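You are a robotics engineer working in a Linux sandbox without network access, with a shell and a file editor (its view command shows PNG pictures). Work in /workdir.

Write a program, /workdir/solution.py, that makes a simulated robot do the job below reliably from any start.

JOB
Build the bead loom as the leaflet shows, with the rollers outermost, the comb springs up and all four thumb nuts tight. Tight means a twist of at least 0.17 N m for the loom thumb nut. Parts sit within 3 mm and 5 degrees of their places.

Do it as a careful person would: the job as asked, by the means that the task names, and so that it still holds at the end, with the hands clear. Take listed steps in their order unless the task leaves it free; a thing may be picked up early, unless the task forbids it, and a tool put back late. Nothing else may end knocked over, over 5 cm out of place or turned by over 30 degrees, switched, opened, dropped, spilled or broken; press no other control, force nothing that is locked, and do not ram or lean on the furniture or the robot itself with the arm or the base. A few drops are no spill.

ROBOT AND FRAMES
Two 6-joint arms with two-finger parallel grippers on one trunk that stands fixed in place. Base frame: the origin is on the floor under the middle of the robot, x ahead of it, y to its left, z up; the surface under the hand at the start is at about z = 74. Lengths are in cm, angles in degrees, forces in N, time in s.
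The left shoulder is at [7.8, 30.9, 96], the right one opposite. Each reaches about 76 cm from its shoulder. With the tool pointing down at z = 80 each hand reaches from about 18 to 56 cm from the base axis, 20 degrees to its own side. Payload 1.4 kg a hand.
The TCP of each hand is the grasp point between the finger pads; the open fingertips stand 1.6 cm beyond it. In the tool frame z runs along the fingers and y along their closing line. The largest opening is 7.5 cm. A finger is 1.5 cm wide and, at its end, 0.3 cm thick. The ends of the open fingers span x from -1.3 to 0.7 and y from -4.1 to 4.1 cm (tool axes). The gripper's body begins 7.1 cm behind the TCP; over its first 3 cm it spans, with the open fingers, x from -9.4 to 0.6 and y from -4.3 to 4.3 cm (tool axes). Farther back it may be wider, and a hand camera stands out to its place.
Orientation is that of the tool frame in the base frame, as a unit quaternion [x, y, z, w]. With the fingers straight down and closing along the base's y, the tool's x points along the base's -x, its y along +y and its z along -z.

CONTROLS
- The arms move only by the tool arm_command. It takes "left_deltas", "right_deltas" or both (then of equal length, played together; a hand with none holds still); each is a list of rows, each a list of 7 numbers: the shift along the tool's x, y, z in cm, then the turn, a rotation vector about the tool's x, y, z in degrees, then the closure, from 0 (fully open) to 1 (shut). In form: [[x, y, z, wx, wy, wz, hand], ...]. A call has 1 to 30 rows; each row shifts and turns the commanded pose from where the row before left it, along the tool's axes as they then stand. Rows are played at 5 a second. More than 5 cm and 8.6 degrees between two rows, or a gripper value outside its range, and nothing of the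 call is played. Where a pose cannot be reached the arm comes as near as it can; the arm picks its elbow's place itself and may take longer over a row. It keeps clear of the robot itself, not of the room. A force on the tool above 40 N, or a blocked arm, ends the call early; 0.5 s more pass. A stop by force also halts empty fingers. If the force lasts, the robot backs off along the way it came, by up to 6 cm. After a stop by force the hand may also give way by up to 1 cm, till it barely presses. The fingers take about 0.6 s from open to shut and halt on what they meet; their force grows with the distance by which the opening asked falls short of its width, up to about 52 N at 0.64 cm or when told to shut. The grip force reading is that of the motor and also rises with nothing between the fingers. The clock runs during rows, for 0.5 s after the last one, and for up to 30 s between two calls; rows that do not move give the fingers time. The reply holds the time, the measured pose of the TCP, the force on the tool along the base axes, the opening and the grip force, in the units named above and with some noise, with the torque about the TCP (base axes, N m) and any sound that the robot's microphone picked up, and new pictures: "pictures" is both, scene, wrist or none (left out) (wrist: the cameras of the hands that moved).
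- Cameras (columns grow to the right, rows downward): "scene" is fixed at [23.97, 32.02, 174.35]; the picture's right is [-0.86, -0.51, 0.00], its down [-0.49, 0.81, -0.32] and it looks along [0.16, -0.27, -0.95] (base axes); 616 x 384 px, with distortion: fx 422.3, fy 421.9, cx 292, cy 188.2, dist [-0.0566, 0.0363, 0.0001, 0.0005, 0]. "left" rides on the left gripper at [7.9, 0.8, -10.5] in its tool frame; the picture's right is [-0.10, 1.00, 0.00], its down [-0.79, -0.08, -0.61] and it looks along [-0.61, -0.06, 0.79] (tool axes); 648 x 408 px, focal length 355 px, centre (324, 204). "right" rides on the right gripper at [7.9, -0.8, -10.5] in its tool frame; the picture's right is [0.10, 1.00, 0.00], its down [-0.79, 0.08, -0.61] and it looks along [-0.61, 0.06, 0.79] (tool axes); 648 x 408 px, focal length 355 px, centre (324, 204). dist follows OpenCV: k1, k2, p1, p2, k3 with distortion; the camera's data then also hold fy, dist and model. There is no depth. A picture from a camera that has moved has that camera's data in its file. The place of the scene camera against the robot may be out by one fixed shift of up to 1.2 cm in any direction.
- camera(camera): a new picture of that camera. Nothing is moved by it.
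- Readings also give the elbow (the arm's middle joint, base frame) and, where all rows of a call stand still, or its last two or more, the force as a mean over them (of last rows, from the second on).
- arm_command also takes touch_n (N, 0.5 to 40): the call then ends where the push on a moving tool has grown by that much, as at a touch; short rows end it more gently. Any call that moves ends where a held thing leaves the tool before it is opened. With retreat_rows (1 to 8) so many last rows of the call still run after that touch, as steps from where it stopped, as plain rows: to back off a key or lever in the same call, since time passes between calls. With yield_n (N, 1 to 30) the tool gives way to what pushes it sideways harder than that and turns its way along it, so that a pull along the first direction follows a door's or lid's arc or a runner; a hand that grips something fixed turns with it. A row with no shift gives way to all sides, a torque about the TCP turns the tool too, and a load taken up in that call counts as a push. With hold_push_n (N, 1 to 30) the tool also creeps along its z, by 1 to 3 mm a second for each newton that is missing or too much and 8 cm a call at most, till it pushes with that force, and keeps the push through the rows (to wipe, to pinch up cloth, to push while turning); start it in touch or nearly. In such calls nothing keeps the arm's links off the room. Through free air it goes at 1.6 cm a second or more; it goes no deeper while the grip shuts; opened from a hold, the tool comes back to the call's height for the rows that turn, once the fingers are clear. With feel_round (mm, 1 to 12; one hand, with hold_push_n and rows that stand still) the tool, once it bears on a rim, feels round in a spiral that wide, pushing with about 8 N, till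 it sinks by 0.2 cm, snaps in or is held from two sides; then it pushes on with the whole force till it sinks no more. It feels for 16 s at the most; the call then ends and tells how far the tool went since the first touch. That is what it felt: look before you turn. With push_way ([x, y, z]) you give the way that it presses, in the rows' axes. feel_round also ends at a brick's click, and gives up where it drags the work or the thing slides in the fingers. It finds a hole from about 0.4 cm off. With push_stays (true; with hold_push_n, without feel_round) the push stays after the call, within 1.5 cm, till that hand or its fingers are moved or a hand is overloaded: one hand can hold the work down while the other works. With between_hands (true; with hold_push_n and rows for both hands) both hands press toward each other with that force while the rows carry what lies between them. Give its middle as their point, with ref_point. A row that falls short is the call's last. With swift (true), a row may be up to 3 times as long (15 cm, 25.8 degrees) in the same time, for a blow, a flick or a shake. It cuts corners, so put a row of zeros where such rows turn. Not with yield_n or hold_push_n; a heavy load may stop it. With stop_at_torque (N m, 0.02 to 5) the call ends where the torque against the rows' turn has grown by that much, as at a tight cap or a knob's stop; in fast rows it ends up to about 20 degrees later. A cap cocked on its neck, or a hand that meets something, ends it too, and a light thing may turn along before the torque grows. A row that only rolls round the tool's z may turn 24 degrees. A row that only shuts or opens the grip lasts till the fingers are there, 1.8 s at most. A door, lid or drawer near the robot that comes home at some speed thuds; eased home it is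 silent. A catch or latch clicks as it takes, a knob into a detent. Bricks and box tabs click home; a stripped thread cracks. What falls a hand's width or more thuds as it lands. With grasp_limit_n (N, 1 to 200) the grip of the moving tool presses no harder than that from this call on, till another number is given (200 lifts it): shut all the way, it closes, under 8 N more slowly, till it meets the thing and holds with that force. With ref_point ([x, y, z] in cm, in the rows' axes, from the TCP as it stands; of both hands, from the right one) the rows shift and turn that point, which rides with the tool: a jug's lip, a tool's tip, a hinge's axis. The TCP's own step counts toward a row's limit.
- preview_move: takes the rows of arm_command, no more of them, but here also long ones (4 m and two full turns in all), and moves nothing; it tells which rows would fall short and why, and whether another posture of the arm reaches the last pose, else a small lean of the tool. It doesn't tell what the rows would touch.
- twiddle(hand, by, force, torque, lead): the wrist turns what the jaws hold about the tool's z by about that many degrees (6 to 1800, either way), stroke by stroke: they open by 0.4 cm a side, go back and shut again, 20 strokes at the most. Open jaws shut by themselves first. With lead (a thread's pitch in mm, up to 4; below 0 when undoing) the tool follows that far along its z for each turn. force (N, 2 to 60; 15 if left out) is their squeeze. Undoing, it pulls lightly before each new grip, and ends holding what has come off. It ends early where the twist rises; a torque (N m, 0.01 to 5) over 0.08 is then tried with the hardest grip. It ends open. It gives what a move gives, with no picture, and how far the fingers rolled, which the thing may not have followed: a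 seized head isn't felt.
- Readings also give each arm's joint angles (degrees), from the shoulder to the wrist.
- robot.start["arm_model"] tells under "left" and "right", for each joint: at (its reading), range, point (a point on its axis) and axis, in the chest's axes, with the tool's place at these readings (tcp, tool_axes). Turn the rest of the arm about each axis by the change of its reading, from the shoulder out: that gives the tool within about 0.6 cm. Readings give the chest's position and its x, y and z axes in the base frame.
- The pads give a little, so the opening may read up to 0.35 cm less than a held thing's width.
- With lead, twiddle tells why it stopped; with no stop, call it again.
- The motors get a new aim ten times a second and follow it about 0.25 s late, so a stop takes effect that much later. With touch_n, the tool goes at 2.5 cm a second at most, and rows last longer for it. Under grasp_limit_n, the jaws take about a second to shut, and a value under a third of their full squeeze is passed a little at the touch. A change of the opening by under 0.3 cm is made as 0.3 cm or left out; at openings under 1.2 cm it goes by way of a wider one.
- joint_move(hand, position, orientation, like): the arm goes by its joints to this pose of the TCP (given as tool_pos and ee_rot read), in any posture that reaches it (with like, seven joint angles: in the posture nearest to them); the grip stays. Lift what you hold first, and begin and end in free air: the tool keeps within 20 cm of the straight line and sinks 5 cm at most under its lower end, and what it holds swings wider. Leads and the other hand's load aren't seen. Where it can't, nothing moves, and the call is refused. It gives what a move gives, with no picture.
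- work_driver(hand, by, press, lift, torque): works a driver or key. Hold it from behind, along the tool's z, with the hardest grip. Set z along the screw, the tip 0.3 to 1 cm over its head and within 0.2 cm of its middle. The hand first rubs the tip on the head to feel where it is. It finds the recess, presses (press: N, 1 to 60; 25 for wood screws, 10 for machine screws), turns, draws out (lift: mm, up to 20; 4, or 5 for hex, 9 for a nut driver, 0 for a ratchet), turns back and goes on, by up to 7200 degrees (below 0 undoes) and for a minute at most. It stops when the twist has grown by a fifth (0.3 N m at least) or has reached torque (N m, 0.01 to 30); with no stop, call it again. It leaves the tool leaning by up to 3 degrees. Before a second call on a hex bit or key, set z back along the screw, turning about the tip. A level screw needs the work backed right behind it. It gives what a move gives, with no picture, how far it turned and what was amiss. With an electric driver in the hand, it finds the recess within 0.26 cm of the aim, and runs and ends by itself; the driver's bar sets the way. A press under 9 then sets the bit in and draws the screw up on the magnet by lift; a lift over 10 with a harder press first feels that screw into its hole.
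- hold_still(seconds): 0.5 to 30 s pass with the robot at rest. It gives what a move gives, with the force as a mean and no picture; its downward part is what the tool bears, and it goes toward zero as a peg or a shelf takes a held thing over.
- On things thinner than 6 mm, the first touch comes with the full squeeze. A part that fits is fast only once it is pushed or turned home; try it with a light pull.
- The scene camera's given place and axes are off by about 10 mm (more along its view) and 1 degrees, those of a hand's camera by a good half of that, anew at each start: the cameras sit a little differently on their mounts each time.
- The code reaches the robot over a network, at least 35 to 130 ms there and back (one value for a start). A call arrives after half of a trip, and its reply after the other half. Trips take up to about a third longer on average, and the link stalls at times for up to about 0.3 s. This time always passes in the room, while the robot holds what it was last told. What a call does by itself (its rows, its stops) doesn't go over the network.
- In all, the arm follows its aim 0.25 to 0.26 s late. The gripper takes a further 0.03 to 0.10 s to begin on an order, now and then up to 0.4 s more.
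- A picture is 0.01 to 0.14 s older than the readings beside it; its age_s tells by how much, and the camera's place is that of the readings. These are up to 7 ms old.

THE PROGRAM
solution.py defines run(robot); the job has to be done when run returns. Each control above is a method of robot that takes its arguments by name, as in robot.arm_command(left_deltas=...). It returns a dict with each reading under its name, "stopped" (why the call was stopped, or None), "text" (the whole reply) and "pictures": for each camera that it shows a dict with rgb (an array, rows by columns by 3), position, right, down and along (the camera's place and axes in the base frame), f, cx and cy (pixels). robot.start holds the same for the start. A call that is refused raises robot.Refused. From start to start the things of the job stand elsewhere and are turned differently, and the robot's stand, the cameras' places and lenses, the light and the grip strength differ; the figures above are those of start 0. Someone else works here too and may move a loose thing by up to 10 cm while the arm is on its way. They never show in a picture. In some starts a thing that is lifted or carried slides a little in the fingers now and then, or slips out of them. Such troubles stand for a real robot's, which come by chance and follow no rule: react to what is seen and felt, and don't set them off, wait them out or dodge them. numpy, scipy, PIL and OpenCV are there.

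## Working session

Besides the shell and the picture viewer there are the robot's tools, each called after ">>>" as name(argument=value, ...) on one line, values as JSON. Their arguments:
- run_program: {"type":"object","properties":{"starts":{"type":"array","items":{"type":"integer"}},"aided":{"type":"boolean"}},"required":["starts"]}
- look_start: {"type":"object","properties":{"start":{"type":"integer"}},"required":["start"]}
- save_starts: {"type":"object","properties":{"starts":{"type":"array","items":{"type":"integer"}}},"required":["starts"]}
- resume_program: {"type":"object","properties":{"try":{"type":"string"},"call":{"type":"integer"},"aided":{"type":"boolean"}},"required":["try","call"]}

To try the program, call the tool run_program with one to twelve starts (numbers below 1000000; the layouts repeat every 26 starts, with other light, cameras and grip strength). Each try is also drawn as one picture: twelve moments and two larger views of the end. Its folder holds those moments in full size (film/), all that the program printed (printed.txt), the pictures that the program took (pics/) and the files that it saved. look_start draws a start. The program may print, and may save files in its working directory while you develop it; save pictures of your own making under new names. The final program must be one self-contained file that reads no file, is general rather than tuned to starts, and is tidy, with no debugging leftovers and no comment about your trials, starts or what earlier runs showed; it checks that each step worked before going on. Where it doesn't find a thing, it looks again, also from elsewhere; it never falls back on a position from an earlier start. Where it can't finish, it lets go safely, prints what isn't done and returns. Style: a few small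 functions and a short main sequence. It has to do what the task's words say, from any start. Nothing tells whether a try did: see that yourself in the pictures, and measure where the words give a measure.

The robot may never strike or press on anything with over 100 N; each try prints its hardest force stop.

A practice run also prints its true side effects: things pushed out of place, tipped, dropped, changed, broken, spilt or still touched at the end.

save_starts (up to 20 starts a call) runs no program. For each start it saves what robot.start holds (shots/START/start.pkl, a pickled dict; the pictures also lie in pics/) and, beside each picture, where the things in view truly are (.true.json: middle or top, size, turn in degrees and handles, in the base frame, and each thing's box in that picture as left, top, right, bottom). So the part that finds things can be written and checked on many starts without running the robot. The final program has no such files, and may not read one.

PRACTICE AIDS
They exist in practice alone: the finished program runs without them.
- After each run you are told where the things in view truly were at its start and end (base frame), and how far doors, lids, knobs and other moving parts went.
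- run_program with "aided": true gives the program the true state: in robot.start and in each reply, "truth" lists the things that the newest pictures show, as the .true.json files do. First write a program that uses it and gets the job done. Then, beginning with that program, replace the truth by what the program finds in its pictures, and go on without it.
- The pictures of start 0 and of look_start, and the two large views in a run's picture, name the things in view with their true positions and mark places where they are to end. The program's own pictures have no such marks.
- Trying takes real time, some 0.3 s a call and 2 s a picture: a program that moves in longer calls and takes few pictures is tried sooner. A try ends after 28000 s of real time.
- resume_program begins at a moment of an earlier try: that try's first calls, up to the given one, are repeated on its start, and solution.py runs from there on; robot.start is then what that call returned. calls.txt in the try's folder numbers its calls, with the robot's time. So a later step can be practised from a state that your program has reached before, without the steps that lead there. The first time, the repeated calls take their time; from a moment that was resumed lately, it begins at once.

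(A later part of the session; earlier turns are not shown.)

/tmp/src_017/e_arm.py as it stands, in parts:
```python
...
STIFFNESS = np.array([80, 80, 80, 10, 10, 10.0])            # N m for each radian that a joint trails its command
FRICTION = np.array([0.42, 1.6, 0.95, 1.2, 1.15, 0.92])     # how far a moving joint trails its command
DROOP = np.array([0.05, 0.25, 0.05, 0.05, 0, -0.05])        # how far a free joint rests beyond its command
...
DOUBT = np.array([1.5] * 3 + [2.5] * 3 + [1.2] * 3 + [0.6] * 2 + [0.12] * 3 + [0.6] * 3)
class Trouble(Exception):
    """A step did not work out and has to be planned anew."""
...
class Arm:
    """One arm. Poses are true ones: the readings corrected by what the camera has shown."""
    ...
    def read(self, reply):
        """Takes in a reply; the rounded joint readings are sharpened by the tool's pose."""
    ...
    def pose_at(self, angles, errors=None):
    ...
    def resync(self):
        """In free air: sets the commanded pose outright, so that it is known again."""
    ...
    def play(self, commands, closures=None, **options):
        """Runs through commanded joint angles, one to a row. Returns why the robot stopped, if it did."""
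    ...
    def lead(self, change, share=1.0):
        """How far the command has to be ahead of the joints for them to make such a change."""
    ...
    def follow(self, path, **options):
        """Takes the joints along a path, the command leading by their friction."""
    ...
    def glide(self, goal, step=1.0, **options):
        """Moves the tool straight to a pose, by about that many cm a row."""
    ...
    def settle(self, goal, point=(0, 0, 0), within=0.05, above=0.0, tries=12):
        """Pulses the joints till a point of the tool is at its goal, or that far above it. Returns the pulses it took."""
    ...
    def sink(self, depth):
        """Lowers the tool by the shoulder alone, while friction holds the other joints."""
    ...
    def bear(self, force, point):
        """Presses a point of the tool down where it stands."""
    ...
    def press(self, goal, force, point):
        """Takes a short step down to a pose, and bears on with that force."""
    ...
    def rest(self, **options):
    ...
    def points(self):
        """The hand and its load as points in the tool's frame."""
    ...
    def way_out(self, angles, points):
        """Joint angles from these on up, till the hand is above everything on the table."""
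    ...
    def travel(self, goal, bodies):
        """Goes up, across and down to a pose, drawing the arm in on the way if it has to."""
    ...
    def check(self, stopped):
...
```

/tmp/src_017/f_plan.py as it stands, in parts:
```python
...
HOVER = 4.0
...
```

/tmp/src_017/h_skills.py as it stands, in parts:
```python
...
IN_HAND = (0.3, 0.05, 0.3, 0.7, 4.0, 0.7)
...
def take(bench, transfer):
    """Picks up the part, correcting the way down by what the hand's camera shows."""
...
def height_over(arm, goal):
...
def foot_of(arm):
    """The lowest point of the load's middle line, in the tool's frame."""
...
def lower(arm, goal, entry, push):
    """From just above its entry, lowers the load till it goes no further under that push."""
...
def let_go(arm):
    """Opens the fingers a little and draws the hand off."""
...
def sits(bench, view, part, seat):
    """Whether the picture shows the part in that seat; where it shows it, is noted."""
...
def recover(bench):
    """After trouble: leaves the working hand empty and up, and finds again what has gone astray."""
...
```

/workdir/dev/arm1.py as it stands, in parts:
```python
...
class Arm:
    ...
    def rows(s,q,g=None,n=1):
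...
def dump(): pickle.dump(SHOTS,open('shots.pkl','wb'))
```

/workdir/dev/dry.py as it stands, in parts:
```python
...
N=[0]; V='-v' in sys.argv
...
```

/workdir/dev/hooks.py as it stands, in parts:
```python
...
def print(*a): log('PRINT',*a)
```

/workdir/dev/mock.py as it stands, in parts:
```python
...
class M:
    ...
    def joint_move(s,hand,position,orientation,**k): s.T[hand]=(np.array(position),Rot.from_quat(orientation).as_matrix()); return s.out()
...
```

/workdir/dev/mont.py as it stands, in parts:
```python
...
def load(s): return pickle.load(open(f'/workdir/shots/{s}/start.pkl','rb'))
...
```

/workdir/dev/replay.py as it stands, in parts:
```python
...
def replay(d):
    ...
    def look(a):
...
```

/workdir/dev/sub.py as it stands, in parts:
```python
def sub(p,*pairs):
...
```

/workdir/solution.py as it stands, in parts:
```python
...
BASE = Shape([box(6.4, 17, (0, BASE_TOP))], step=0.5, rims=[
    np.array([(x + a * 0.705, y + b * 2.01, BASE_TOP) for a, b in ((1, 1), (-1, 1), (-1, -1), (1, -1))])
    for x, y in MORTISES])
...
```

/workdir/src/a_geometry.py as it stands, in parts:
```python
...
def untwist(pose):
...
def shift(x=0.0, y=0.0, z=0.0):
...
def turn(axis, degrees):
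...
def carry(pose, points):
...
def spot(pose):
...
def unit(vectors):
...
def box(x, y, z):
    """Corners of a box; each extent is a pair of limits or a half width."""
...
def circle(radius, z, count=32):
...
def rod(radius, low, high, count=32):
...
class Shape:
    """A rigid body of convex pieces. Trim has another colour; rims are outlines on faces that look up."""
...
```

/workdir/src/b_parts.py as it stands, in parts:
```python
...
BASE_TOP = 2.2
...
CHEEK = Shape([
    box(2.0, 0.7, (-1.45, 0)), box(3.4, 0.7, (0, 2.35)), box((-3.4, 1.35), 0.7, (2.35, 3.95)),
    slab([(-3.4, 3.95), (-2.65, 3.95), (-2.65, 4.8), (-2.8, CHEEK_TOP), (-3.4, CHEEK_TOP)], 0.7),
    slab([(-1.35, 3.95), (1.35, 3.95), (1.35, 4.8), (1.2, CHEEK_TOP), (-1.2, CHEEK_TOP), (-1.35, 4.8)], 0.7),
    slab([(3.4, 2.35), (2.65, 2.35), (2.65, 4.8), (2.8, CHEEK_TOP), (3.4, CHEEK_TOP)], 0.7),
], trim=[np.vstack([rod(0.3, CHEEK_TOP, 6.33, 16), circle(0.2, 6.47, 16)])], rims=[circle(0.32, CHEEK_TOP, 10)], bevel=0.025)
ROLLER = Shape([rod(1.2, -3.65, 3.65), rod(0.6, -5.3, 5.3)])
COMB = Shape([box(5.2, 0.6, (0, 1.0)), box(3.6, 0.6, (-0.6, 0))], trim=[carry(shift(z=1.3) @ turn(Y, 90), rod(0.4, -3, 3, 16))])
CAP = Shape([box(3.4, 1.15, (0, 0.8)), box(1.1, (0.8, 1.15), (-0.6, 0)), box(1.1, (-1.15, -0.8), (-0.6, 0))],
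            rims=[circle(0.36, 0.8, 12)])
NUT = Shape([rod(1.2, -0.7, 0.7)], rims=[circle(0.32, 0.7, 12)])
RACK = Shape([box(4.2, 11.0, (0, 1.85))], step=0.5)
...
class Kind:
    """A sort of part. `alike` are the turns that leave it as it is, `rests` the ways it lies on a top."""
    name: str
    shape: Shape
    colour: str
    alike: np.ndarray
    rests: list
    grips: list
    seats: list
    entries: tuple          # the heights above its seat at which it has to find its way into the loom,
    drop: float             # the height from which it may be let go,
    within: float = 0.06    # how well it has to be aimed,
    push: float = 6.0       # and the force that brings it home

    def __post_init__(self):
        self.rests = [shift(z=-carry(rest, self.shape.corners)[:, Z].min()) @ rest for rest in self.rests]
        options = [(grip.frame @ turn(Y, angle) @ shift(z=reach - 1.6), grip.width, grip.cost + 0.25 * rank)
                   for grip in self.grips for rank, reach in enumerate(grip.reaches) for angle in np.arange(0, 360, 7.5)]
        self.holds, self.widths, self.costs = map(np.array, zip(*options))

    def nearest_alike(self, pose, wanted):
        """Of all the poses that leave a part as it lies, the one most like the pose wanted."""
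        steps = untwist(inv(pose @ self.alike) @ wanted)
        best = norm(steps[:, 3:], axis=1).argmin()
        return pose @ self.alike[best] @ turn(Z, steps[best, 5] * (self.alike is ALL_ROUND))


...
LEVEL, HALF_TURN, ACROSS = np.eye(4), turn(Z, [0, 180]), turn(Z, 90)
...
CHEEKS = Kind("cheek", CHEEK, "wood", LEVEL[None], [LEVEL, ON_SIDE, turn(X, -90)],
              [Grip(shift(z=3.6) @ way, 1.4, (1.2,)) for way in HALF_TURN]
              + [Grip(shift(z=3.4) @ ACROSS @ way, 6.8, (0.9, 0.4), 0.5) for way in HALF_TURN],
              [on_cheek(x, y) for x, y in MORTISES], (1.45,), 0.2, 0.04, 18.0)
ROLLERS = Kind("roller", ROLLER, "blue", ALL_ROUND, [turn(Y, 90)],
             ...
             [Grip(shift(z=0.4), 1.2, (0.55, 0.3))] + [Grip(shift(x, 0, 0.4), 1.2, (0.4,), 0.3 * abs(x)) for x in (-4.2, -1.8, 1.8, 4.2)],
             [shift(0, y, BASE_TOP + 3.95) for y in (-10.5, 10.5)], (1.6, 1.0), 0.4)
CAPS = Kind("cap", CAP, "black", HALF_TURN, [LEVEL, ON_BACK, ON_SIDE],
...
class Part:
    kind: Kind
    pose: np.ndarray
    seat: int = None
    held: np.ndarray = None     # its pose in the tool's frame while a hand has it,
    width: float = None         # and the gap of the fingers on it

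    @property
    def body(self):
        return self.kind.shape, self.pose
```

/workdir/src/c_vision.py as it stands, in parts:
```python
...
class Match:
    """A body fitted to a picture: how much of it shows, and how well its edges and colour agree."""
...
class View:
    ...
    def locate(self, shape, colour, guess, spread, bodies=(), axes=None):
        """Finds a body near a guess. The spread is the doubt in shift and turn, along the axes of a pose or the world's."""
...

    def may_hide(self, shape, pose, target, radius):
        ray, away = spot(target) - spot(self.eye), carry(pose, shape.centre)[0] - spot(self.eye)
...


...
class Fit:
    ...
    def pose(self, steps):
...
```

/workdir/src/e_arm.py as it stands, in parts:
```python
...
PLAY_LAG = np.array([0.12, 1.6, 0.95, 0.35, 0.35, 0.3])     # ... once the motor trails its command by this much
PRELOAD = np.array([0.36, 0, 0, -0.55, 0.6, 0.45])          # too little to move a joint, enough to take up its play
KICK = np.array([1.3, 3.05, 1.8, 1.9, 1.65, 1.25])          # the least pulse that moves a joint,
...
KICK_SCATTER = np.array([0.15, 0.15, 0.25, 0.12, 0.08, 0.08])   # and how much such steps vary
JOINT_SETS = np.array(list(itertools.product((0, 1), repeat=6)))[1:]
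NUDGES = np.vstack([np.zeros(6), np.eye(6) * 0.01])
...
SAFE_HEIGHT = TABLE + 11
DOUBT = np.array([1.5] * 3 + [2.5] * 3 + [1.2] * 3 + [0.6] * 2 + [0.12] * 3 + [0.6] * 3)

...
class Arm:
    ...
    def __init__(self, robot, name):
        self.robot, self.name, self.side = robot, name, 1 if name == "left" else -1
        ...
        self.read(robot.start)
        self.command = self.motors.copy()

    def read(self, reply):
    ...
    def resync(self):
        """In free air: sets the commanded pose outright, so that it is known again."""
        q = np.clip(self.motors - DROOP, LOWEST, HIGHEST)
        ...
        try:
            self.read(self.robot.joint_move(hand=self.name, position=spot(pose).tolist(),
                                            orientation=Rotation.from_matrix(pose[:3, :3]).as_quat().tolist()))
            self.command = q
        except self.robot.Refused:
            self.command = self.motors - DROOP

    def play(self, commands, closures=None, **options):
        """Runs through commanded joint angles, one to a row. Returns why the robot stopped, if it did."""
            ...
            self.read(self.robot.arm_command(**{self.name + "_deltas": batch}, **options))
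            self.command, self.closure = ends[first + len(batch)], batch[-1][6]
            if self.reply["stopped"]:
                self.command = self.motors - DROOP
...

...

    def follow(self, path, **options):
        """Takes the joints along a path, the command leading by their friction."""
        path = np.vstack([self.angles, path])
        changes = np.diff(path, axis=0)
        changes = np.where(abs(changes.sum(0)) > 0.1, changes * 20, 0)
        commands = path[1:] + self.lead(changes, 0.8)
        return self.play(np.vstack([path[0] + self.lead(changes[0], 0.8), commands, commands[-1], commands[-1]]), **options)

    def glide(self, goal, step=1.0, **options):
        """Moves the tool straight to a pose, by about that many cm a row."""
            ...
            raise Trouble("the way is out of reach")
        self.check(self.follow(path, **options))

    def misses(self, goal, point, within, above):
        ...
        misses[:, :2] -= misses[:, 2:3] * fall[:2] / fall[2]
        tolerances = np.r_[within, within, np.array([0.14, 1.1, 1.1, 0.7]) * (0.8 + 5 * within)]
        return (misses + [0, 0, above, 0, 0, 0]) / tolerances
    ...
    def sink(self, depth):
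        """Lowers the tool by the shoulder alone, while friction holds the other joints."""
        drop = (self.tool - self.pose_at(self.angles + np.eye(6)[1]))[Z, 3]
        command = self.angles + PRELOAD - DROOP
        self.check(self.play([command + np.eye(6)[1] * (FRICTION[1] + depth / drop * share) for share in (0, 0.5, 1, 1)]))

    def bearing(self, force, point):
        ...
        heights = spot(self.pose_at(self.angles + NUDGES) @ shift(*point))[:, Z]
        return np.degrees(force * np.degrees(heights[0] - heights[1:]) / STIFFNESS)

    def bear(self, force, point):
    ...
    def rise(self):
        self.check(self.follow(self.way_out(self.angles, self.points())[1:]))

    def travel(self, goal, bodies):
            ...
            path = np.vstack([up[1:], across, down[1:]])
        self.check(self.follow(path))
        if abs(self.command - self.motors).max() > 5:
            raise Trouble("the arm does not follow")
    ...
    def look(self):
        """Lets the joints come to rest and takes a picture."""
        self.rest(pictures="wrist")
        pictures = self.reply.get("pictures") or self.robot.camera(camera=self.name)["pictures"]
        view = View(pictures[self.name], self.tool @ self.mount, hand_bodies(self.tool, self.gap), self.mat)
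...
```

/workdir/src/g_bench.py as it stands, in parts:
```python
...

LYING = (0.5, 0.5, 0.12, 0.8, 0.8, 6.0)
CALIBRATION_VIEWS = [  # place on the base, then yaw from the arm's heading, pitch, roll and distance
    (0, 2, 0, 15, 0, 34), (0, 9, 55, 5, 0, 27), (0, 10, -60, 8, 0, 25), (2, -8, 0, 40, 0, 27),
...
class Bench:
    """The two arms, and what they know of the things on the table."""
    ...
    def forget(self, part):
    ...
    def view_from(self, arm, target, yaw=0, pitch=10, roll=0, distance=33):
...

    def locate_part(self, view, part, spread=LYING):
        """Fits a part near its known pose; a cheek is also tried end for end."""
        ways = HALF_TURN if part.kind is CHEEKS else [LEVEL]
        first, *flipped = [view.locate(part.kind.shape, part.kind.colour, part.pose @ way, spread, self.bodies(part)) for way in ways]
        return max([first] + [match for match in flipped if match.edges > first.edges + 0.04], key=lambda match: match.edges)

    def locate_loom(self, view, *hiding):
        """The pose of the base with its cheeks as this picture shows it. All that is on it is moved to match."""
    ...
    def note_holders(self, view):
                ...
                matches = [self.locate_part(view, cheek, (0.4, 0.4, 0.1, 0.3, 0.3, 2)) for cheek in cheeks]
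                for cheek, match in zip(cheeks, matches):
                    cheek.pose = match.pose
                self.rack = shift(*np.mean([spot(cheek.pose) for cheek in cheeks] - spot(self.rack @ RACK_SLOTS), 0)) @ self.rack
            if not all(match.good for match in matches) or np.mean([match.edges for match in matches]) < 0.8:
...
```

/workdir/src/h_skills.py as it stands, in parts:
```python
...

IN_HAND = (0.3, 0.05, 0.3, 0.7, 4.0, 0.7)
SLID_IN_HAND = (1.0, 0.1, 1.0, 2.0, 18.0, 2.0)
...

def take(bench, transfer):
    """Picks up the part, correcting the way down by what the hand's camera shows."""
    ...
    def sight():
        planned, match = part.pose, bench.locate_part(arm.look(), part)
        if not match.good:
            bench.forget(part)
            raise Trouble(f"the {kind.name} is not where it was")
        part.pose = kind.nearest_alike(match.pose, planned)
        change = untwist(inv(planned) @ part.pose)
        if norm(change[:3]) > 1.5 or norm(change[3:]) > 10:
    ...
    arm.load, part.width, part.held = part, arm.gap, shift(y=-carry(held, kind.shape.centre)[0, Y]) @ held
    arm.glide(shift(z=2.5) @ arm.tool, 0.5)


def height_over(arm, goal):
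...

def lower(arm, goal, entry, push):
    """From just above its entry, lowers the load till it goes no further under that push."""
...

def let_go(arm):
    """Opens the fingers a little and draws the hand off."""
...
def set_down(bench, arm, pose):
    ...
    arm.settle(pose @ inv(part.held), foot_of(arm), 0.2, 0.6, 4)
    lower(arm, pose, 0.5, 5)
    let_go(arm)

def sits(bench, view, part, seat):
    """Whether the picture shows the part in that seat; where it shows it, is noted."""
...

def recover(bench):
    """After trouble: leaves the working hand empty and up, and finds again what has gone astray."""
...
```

View /workdir/view/a.png

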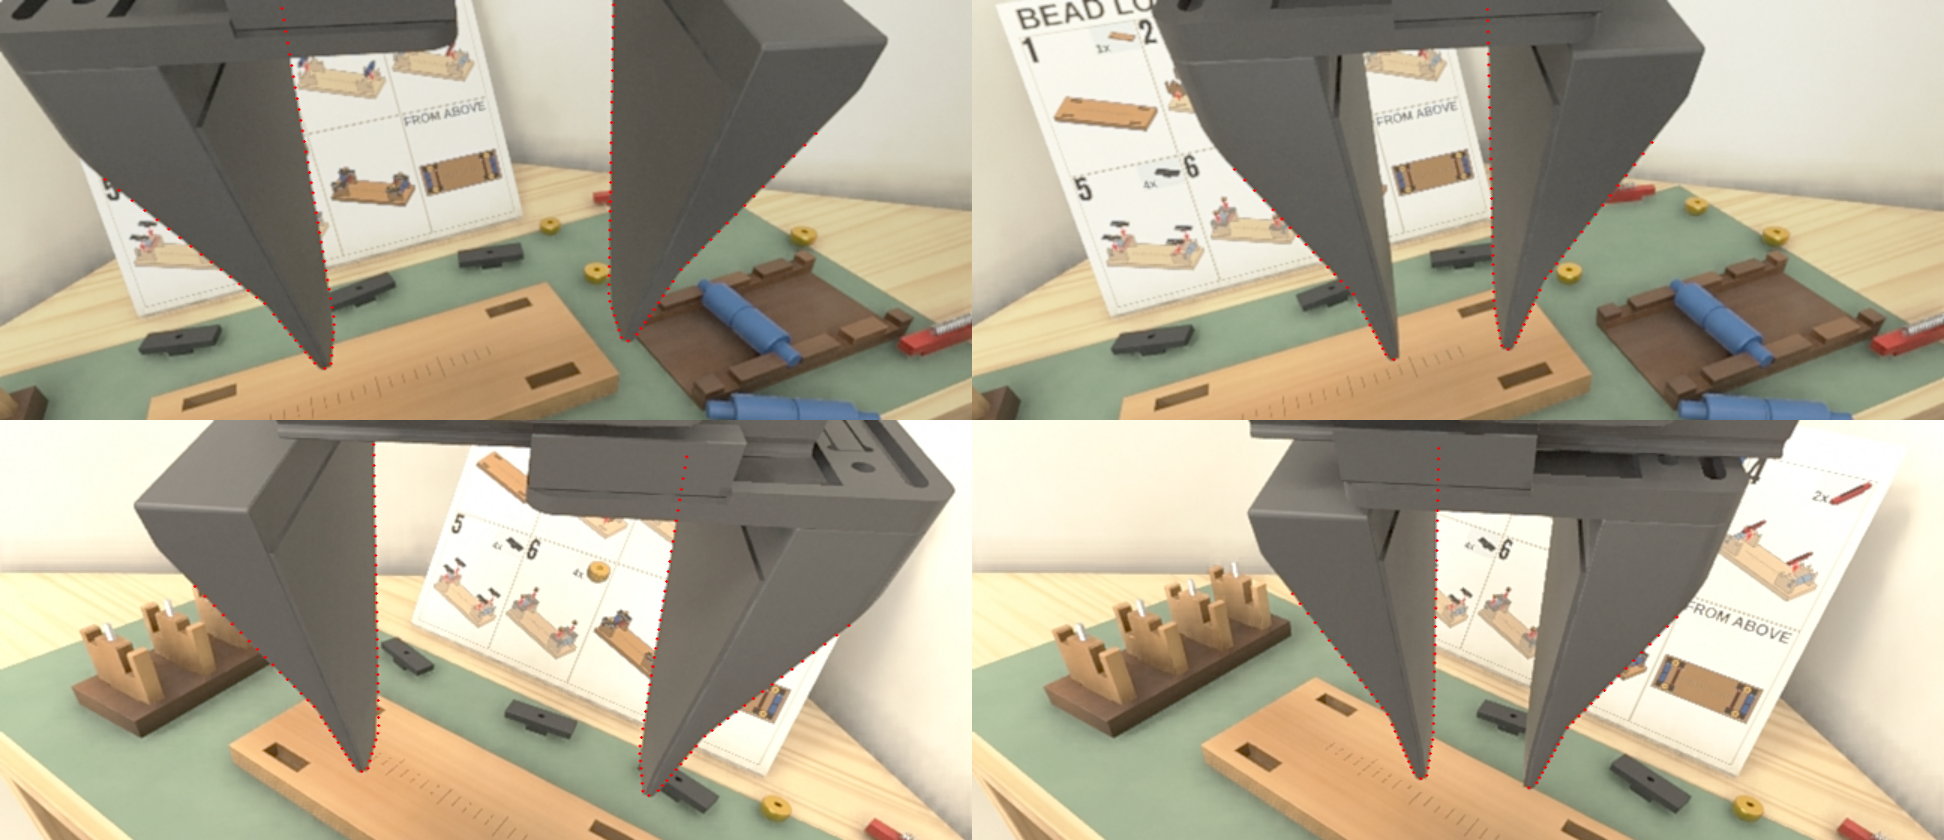

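```bash
cd /workdir; cat > /tmp/t5.py <<'EOF'
__name__='x'; exec(open('/workdir/dev/replay.py').read())
_ls=least_squares; LAST={}
def least_squares(f,x,**k):
    r=_ls(f,x,**k)
    if len(x)==17:
        c=[c.cell_contents for c in f.__closure__][0]; LAST['m']={n:v.cell_contents for n,v in zip(c.__code__.co_freevars,c.__closure__)}
    return r
_c=Bench.calibrate; S=[]
def cal(b,a): _c(b,a); m=LAST['m']; S.append((a,m['angles'],m['seen'],m['weights'],b.base.copy()))
Bench.calibrate=cal; Bench.note_parts=Bench.note_holders=lambda *a:None
import io
for d in sorted(glob.glob('/workdir/runs/017*')):
    with contextlib.redirect_stdout(io.StringIO()): replay(d)
pickle.dump([(a.name,a.mount,*r) for a,*r in S],open('/tmp/cal.pkl','wb'))
EOF
python3 /tmp/t5.py; cat > /tmp/t6.py <<'EOF'
exec(open('/workdir/dev/lib.py').read())
class R: start=pickle.load(open('/workdir/shots/0/start.pkl','rb'))
for D in (DOUBT,np.array([3]*3+[4]*3+[3]*3+[.8]*2+[.08]*3+[.3]*3)):
  for name,mount,ang,seen,W,base in pickle.load(open('/tmp/cal.pkl','rb')):
    a=Arm(R,name); raw=lambda e:untwist(inv(seen)@inv(a.pose_at(ang,e)@mount)@base@shift(*BASE.centre)); ms=lambda e:(W@raw(e)[...,None]).ravel()
    f=least_squares(lambda e:np.r_[np.arcsinh(ms(e)/3)*3,e/D],np.zeros(17)); print(name[0],'chi %.1f'%np.sqrt((ms(f.x)**2).mean()),np.sqrt((raw(f.x)**2).mean(0)),f.x.round(1)[:11],f.x[11:])
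  print()
EOF
python3 /tmp/t6.py
```

```text
l chi 0.5 [0.02 0.03 0.02 0.05 0.05 0.03] [ 4.3  0.1 -0.5  0.2 -1.2 -4.1 -1.5 -1.7 -0.2  0.2 -0.6] [-0.06  0.01 -0.02 -0.11 -0.13  0.21]
r chi 0.8 [0.04 0.04 0.02 0.07 0.1  0.04] [ 3.3 -0.3 -0.3 -2.9  0.6 -1.9  1.1 -1.6  0.2 -0.1 -0.1] [-0.03 -0.    0.    0.02 -0.08  0.12]
l chi 0.7 [0.02 0.03 0.01 0.06 0.07 0.07] [ 0.3 -0.7  0.3  3.4  0.6 -0.2  1.7 -2.4 -0.2 -0.3  0. ] [-0.02 -0.02  0.07 -0.09  0.02  0.04]
r chi 0.9 [0.03 0.04 0.03 0.07 0.08 0.08] [-1.  -0.8  0.  -4.7  2.7 -1.1 -1.5 -2.5  0.4 -0.8  0.1] [ 0.   -0.02  0.06  0.03 -0.02  0.11]
l chi 0.7 [0.02 0.03 0.02 0.07 0.07 0.04] [ 1.4 -0.5  0.1  3.   2.2 -1.6  0.  -3.8 -0.2  0.  -0.1] [-0.09  0.01 -0.03 -0.13 -0.12  0.08]
r chi 1.3 [0.09 0.04 0.05 0.09 0.06 0.05] [ 2.1  0.4 -1.6  5.2 -3.3  1.9  1.5 -3.1  0.3 -0.2  0.3] [-0.03  0.06  0.35 -0.05 -0.31 -0.23]
l chi 0.7 [0.04 0.04 0.02 0.04 0.07 0.05] [-0.8  0.1  1.3  0.4 -0.4  0.9  0.8 -0.4  0.  -0.  -1.3] [-0.09 -0.01 -0.   -0.07 -0.14 -0.03]
r chi 0.7 [0.02 0.03 0.02 0.08 0.05 0.05] [-0.8 -0.3 -0.6  1.6 -0.1 -1.2 -0.4 -0.8 -0.4 -0.2 -0.3] [-0.1   0.02 -0.04  0.04 -0.14  0.03]

l chi 0.5 [0.02 0.03 0.02 0.05 0.05 0.03] [ 4.4  0.1 -0.5  0.2 -1.2 -4.3 -1.5 -1.8 -0.2  0.2 -0.6] [-0.05  0.   -0.02 -0.11 -0.13  0.02]
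r chi 0.8 [0.04 0.04 0.02 0.07 0.1  0.04] [ 3.4 -0.3 -0.3 -2.9  0.6 -2.1  1.2 -1.6  0.3 -0.1 -0.1] [-0.03 -0.01  0.01  0.02 -0.08  0.02]
l chi 0.7 [0.02 0.03 0.01 0.07 0.07 0.07] [ 0.3 -0.8  0.3  3.5  0.6 -0.2  1.7 -2.4 -0.2 -0.3  0.1] [-0.02 -0.02  0.05 -0.08  0.02  0.02]
r chi 0.9 [0.03 0.04 0.03 0.07 0.08 0.08] [-1.  -0.8  0.  -4.7  2.7 -1.1 -1.5 -2.5  0.4 -0.8  0.1] [-0.   -0.03  0.05  0.03 -0.02  0.04]
l chi 0.7 [0.02 0.03 0.02 0.07 0.07 0.04] [ 1.4 -0.5  0.1  3.   2.2 -1.7  0.  -3.8 -0.2  0.  -0.1] [-0.08  0.   -0.02 -0.12 -0.12  0.01]
r chi 1.3 [0.09 0.05 0.05 0.09 0.07 0.06] [ 2.2  0.5 -1.8  5.4 -3.3  2.   1.6 -3.1  0.1 -0.2  0.3] [-0.05  0.06  0.22 -0.04 -0.3  -0.08]
l chi 0.7 [0.04 0.04 0.02 0.04 0.07 0.05] [-0.8  0.1  1.3  0.3 -0.4  1.   0.8 -0.4  0.  -0.  -1.3] [-0.08 -0.01  0.   -0.07 -0.14  0.  ]
r chi 0.7 [0.02 0.03 0.02 0.08 0.05 0.05] [-0.8 -0.3 -0.6  1.6 -0.  -1.2 -0.4 -0.8 -0.3 -0.2 -0.3] [-0.1   0.02 -0.03  0.05 -0.14 -0.01]
```

```bash
cd /workdir
python3 - <<'EOF'
exec(open('dev/sub.py').read())
sub('src/e_arm.py',
('PRELOAD = np.array([0.36, 0, 0, -0.55, 0.6, 0.45])','PRELOAD = np.array([0.22, 0, 0, -0.55, 0.6, 0.45])'),
('DOUBT = np.array([1.5] * 3 + [2.5] * 3 + [1.2] * 3 + [0.6] * 2 + [0.12] * 3 + [0.6] * 3)','DOUBT = np.array([3.0] * 3 + [4.0] * 3 + [3.0] * 3 + [0.8] * 2 + [0.08] * 3 + [0.3] * 3)'),
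('''        self.command = self.motors.copy()
''','''        self.command, self.unsynced = self.motors.copy(), 0
'''),
('''        try:
            self.read(self.robot.joint_move(hand=self.name, position=spot(pose).tolist(),
                                            orientation=Rotation.from_matrix(pose[:3, :3]).as_quat().tolist()))
            self.command = q
        except self.robot.Refused:
            self.command = self.motors - DROOP
''','''        with contextlib.suppress(self.robot.Refused):
            self.read(self.robot.joint_move(hand=self.name, position=spot(pose).tolist(),
                                            orientation=Rotation.from_matrix(pose[:3, :3]).as_quat().tolist()))
            self.command, self.unsynced = q, 0
'''),
('''        """In free air: sets the commanded pose outright, so that it is known again."""''','''        """Sets the commanded pose outright to where the arm stands, since it drifts from the sum of many rows."""'''),
('''            self.command, self.closure = ends[first + len(batch)], batch[-1][6]
''','''            self.command, self.closure, self.unsynced = ends[first + len(batch)], batch[-1][6], self.unsynced + 1
'''),
('''    def follow(self, path, **options):
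        """Takes the joints along a path, the command leading by their friction."""
        path = np.vstack([self.angles, path])
        changes = np.diff(path, axis=0)
        changes = np.where(abs(changes.sum(0)) > 0.1, changes * 20, 0)
        commands = path[1:] + self.lead(changes, 0.8)
        return self.play(np.vstack([path[0] + self.lead(changes[0], 0.8), commands, commands[-1], commands[-1]]), **options)
''','''    def follow(self, path, lag=0.0):
        """Takes the joints along a path, the command leading by their friction and by a lag that makes them press."""
        changes = np.diff(np.vstack([self.angles, path]), axis=0)
        leads = self.lead(np.where(abs(changes).sum(0) > 0.1, changes * 20, 0), 0.8) + lag
        self.check(self.play(np.vstack([self.angles + leads[0], path + leads, [path[-1] + leads[-1]] * 2])))
'''),
('''    def glide(self, goal, step=1.0, **options):''','''    def glide(self, goal, step=1.0):'''),
('''        self.check(self.follow(path, **options))
''','''        self.follow(path)
'''),
('''np.array([0.14, 1.1, 1.1, 0.7]) * (0.8 + 5 * within)]''','''max(0.15, 0.55 * above), np.array([1.1, 1.1, 0.7]) * (0.8 + 5 * within)]'''),
('''        """Lowers the tool by the shoulder alone, while friction holds the other joints."""''','''        """Lowers the tool, or lifts it, by the shoulder alone, while friction holds the other joints."""'''),
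('''(FRICTION[1] + depth / drop * share)''','''(np.sign(depth) * FRICTION[1] + depth / drop * share)'''),
('''        return np.degrees(force * np.degrees(heights[0] - heights[1:]) / STIFFNESS)
''','''        lag = np.degrees(force * np.degrees(heights[0] - heights[1:]) / STIFFNESS)
        return lag / max(1, abs(lag).max() / MOST_LAG)
'''),
('''JOINT_SETS =''','''MOST_LAG = 8.0
FLEX = 0.025                                                # cm that the links give for each newton
JOINT_SETS ='''),
('''        self.check(self.follow(self.way_out(self.angles, self.points())[1:]))
''','''        if len(path := self.way_out(self.angles, self.points())[1:]):
            self.follow(path)
'''),
('''        self.check(self.follow(path))
''','''        self.follow(path)
'''),
('''        self.rest(pictures="wrist")
''','''        if self.unsynced > 12:
            self.resync()
        self.rest(pictures="wrist")
'''))
sub('src/b_parts.py',
('''[shift(0, y, BASE_TOP + 3.95) for y in (-10.5, 10.5)], (1.6, 1.0), 0.4)''','''[shift(0, y, BASE_TOP + 3.95) for y in (-10.5, 10.5)], (1.6, 0.6), 0.33)'''),
('''(1.45,), 0.2, 0.04, 18.0)''','''(1.45,), 0.3, 0.045, 20.0)'''),
('''    push: float = 6.0 ''','''    push: float = 8.0 '''),
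('''    width: float = None         # and the gap of the fingers on it
''','''    width: float = None         # and the gap of the fingers on it
    proof: float = 0.0          # of a cheek, how clearly the pictures show which end is which
    tight: bool = False
'''),
('''COMB = Shape([box(5.2, 0.6, (0, 1.0)), box(3.6, 0.6, (-0.6, 0))], trim=[carry(shift(z=1.3) @ turn(Y, 90), rod(0.4, -3, 3, 16))])''',
 '''COMB = Shape([box(5.2, 0.6, (0, 1.0)), box(3.65, 0.6, (-0.6, 0))],
             trim=[carry(shift(z=1.3) @ turn(Y, 90), rod(0.4, -3, 3, 16))], bevel=0.02)'''),
('''            rims=[circle(0.36, 0.8, 12)])''','''            rims=[circle(0.36, 0.8, 12)], bevel=0.02)'''),
('''rims=[circle(0.32, 0.7, 12)])''','''rims=[circle(0.32, 0.7, 12)], bevel=0.03)'''))
sub('src/g_bench.py',
('''    def locate_part(self, view, part, spread=LYING):
        """Fits a part near its known pose; a cheek is also tried end for end."""
        ways = HALF_TURN if part.kind is CHEEKS else [LEVEL]
        first, *flipped = [view.locate(part.kind.shape, part.kind.colour, part.pose @ way, spread, self.bodies(part)) for way in ways]
        return max([first] + [match for match in flipped if match.edges > first.edges + 0.04], key=lambda match: match.edges)
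''','''    def locate_part(self, view, part, *spreads):
        """Fits a part near its known pose, and notes where it is. A cheek is also tried end for end."""
        kind, bodies = part.kind, self.bodies(part)
        match = view.locate_within(kind.shape, kind.colour, part.pose, spreads, bodies)
        if kind is CHEEKS and match.good:
            flipped = view.locate(CHEEK, kind.colour, match.pose @ HALF_TURN[1], spreads[0], bodies)
            part.proof += match.closeness - flipped.closeness
            if part.proof < 0:
                part.proof, match = -part.proof, flipped
        if match.good:
            part.pose = kind.nearest_alike(match.pose, part.pose)
        return match
'''),
('''                for cheek, match in zip(cheeks, matches):
                    cheek.pose = match.pose
''',''),
('''LYING = (0.5, 0.5, 0.12, 0.8, 0.8, 6.0)
''','''LYING = [(0.5, 0.5, 0.12, 0.8, 0.8, 6.0), (1.2, 1.2, 0.7, 4.0, 4.0, 10.0)]
'''))
sub('src/c_vision.py',
('''    def may_hide(self''','''    def locate_within(self, shape, colour, guess, spreads, bodies=(), axes=None):
        """Tries ever wider spreads; a wider one has to give a clearly better match."""
        best = Match(guess)
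        for spread in spreads:
            if not (best.good and best.edges > 0.85):
                match = self.locate(shape, colour, guess, spread, bodies, axes)
                best = match if match.score > best.score + 0.06 else best
        return best

    def may_hide(self'''))
s=open('src/h_skills.py').read()
a=s.index('IN_HAND ='); b=s.index('def take(')
s=s[:a]+'''IN_HAND = [(0.04, 0.03, 0.04, 0.4, 0.3, 0.4), (0.2, 0.05, 0.2, 0.7, 0.7, 0.7), (0.3, 0.05, 0.3, 1, 4, 1), (1, 0.1, 1, 2, 18, 2)]
ON_LOOM = (0.08, 0.08, 0.5, 2.0, 2.0, 2.0)
AIMS = [(0, 0), (0.12, 0), (-0.12, 0), (0, 0), (0.22, 0), (-0.22, 0), (0, 0.08), (0, -0.08)]   # along the line of sight, and across


def locate_load(arm, view, spreads=IN_HAND):
    """Finds anew how the hand holds its part."""
    part = arm.load
    if arm.gap < part.width - 0.6:
        raise Trouble(f"the {part.kind.name} has slipped out")
    match = view.locate_within(part.kind.shape, part.kind.colour, arm.tool @ part.held, spreads, axes=arm.tool)
    if match.good:
        part.held = inv(arm.tool) @ match.pose
    part.pose = arm.tool @ part.held


'''+s[b:]
open('src/h_skills.py','w').write(s)
sub('src/h_skills.py',
('''        planned, match = part.pose, bench.locate_part(arm.look(), part)
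        if not match.good:
            bench.forget(part)
            raise Trouble(f"the {kind.name} is not where it was")
        part.pose = kind.nearest_alike(match.pose, planned)
''','''        planned = part.pose
        if not bench.locate_part(arm.look(), part, *LYING).good:
            bench.forget(part)
            raise Trouble(f"the {kind.name} is not where it was")
'''),
('''    arm.glide(shift(z=2.5) @ arm.tool, 0.5)
''','''    arm.glide(shift(z=2.5) @ arm.tool, 0.5)
    locate_load(arm, arm.look(), IN_HAND[1:])
'''))
s=open('src/h_skills.py').read()
a=s.index('def lower('); b=s.index('def let_go(')
s=s[:a]+'''def lower(arm, goal, entry, push, floor=-1.0):
    """From just above its entry, lowers the load till it is at the floor or goes no further under that push."""
    foot, force = foot_of(arm), 2
    arm.sink(height_over(arm, goal) - entry + 0.35)
    while force <= push and (height := height_over(arm, goal)) > floor + 0.15:
        inside = height + FLEX * force < entry - 0.2
        if inside:
            arm.press(shift(z=max(height - 0.6, floor, -0.3)) @ goal @ inv(arm.load.held), force, foot)
        elif force < 10:
            arm.bear(force, foot)
        force += 6 if height_over(arm, goal) > height - 0.12 else 0


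def insert(bench, arm, seat):
    """Brings the load down into its seat on the loom; where it sticks, it is lifted and aimed a little differently."""
    part, kind = arm.load, arm.load.kind

    def sight():
        view = arm.look()
        locate_load(arm, view)
        return kind.nearest_alike(bench.locate_loom(view, part.body) @ seat, part.pose)

    def enter(entry, floor):
        goal = sight()
        for along, across in AIMS:
            x, y = unit(spot(goal)[:2] - spot(arm.tool @ arm.mount)[:2])
            aim = shift(along * x - across * y, along * y + across * x, entry)
            for _ in range(4):
                if arm.settle(aim @ goal @ inv(part.held), foot_of(arm), kind.within, 0.4, 8) == 0:
                    break
                goal = sight()
            lower(arm, goal, entry, kind.push, floor)
            goal = sight()
            if height_over(arm, goal) < max(kind.drop, floor + 0.3):
                return
            arm.sink(height_over(arm, goal) - entry - 0.55)
            goal = sight()
        raise Trouble(f"the {kind.name} does not go into its place")

    goal = bench.base @ seat
    for _ in range(3):
        arm.travel(shift(z=min(kind.entries[0] + 1.5, HOVER)) @ goal @ inv(part.held), bench.bodies())
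        goal = sight()
        if norm(spot(goal)[:2] - spot(part.pose)[:2]) < 1.2:
            break
    arm.glide(shift(z=kind.entries[0] + 0.55) @ goal @ inv(part.held), 0.4)
    for entry, following in zip(kind.entries, [*kind.entries[1:], -1.4]):
        enter(entry, following + 0.4)


'''+s[b:]
a=s.index('def sits('); b=s.index('def recover(')
s=s[:a]+'''def seat_error(bench, part, seat):
    """How far, as shift and turn, the part is from that seat, as seen from the side."""
    for yaw in (0, 40, -40, 70, -70):
        view = bench.view_from(bench.working, spot(bench.base @ part.kind.seats[seat]), yaw, 22, 0, 25)
        if view:
            goal = part.pose = bench.locate_loom(view) @ part.kind.seats[seat]
            if bench.locate_part(view, part, ON_LOOM).edges > 0.7 and (part.kind is not CHEEKS or part.proof > 0.05):
                return untwist(inv(goal) @ part.pose)
    bench.forget(part)
    raise Trouble(f"the {part.kind.name} is not in its place")


def put(bench, transfer):
    """Fits the held part in its seat, and checks by the camera that it stays there."""
    arm, part = transfer.arm, transfer.part
    insert(bench, arm, inv(bench.base) @ transfer.goal)
    let_go(arm)
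    part.proof = 0.0
    error = seat_error(bench, part, transfer.seat)
    if norm(error[:3]) > 0.25 or norm(error[3:]) > 4:
        raise Trouble(f"the {part.kind.name} does not sit right")
    part.seat, part.pose = transfer.seat, bench.base @ part.kind.seats[transfer.seat]


'''+s[b:]
s=s.replace("lower(arm, pose, 0.5, 5)","lower(arm, pose, 0.5, 2)")
open('src/h_skills.py','w').write(s)
EOF
cat dev/dry.py | head -50
```

```text
# ideal arm + ideal vision: dry.py starts...
exec(open('/workdir/dev/lib.py').read()); exec(open('/workdir/dev/lay.py').read())
N=[0]; V='-v' in sys.argv
def play(s,commands,closures=None,**o):
    N[0]+=1; c=np.array(commands)[-1]; assert np.isfinite(np.array(commands)).all(),'nan command'
    s.command=c.copy(); s.motors=s.aim if getattr(s,'aim',None) is not None else s.motors; s.aim=None
    if closures is not None: s.closure=float(closures); s.gap=max(OPEN*(1-s.closure),WIDTH[0] if s.closure==1 else 0)
Arm.play=play; Arm.angles=property(lambda s:s.motors); Arm.resync=lambda s:None
_follow=Arm.follow
def follow(s,path,**o):
    if len(path): s.aim=np.array(path)[-1].copy()
    return _follow(s,path,**o)
Arm.follow=follow
def pulse(s,ch): N[0]+=1; s.motors=s.motors+ch; s.command=s.motors.copy()
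Arm.pulse=pulse
WIDTH=[0]
def lower(arm,goal,entry,push): arm.motors=arm.angles_for(goal@inv(arm.load.held)); arm.command=arm.motors.copy(); N[0]+=8
class FV:
    def locate(s,shape,colour,guess,*a,**k): return Match(guess,100,1,1)
Arm.look=lambda s:FV()
_take=take
import builtins
def print(*a,**k):
    if len(a)==1:
        OUT.append('[%s]'%a[0])
        if b.troubles>1: raise KeyError
    else: builtins.print(*a,**k)
_fa=fit_all
def fit_all(*a):
    try: return _fa(*a)
    except KeyError: return False
def take(b,t):
    sk=norm(untwist(inv(t.pick@t.held)@t.part.pose)[3:]); OUT.append('skew%.0f'%sk if sk>1 else 'tight' if t.gap-t.width<1 and t.width<6 else ''); OUT.append('E' if t.width>6 else '')
    WIDTH[0]=t.width; OUT.append('%s%s%s(%.1f)'%(t.part.kind.name[:3].upper() if t.seat is None else '',t.arm.name[0],'' if t.seat is None else t.seat,t.cost)); return _take(b,t)
for st in map(int,[a for a in sys.argv[1:] if a!='-v']):
    r=Rob(); r.start=pickle.load(open('/workdir/shots/%d/start.pkl'%st,'rb')); b=Bench(r); b.base,b.parts=layout(st); b.base=b.room=b.base@HALF_TURN[int(b.base[X,X]<0)]; t0=time.time(); OUT=[]
    b.survey=lambda:None; b.working=b.arms[0]; N[0]=0
    cs=[p for p in b.parts if p.kind is CHEEKS]; d=spot(cs[0].pose)-spot(cs[1].pose); b.rack=shift(*np.mean([spot(p.pose) for p in cs],0)[:2],TABLE)@turn(Z,np.degrees(np.arctan2(d[1],d[0]))+90); b.tray=b.base@shift(-5,-31.75)
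    for k in KINDS:
        OUT.append('|')
        for i in range(len(b.loose(k))):
            pass
        if len(b.loose(k))<len(k.seats): OUT.append('(%d known)'%len(b.loose(k)))
        seats=k.seats; k.seats=seats[:len(b.loose(k))]
        ok=fit_all(b,k,put); k.seats=seats
        if not ok: OUT.append('FAILED'); break
    print(st,' '.join(o for o in OUT if o),'%.0fs'%(time.time()-t0),N[0],flush=True)
```

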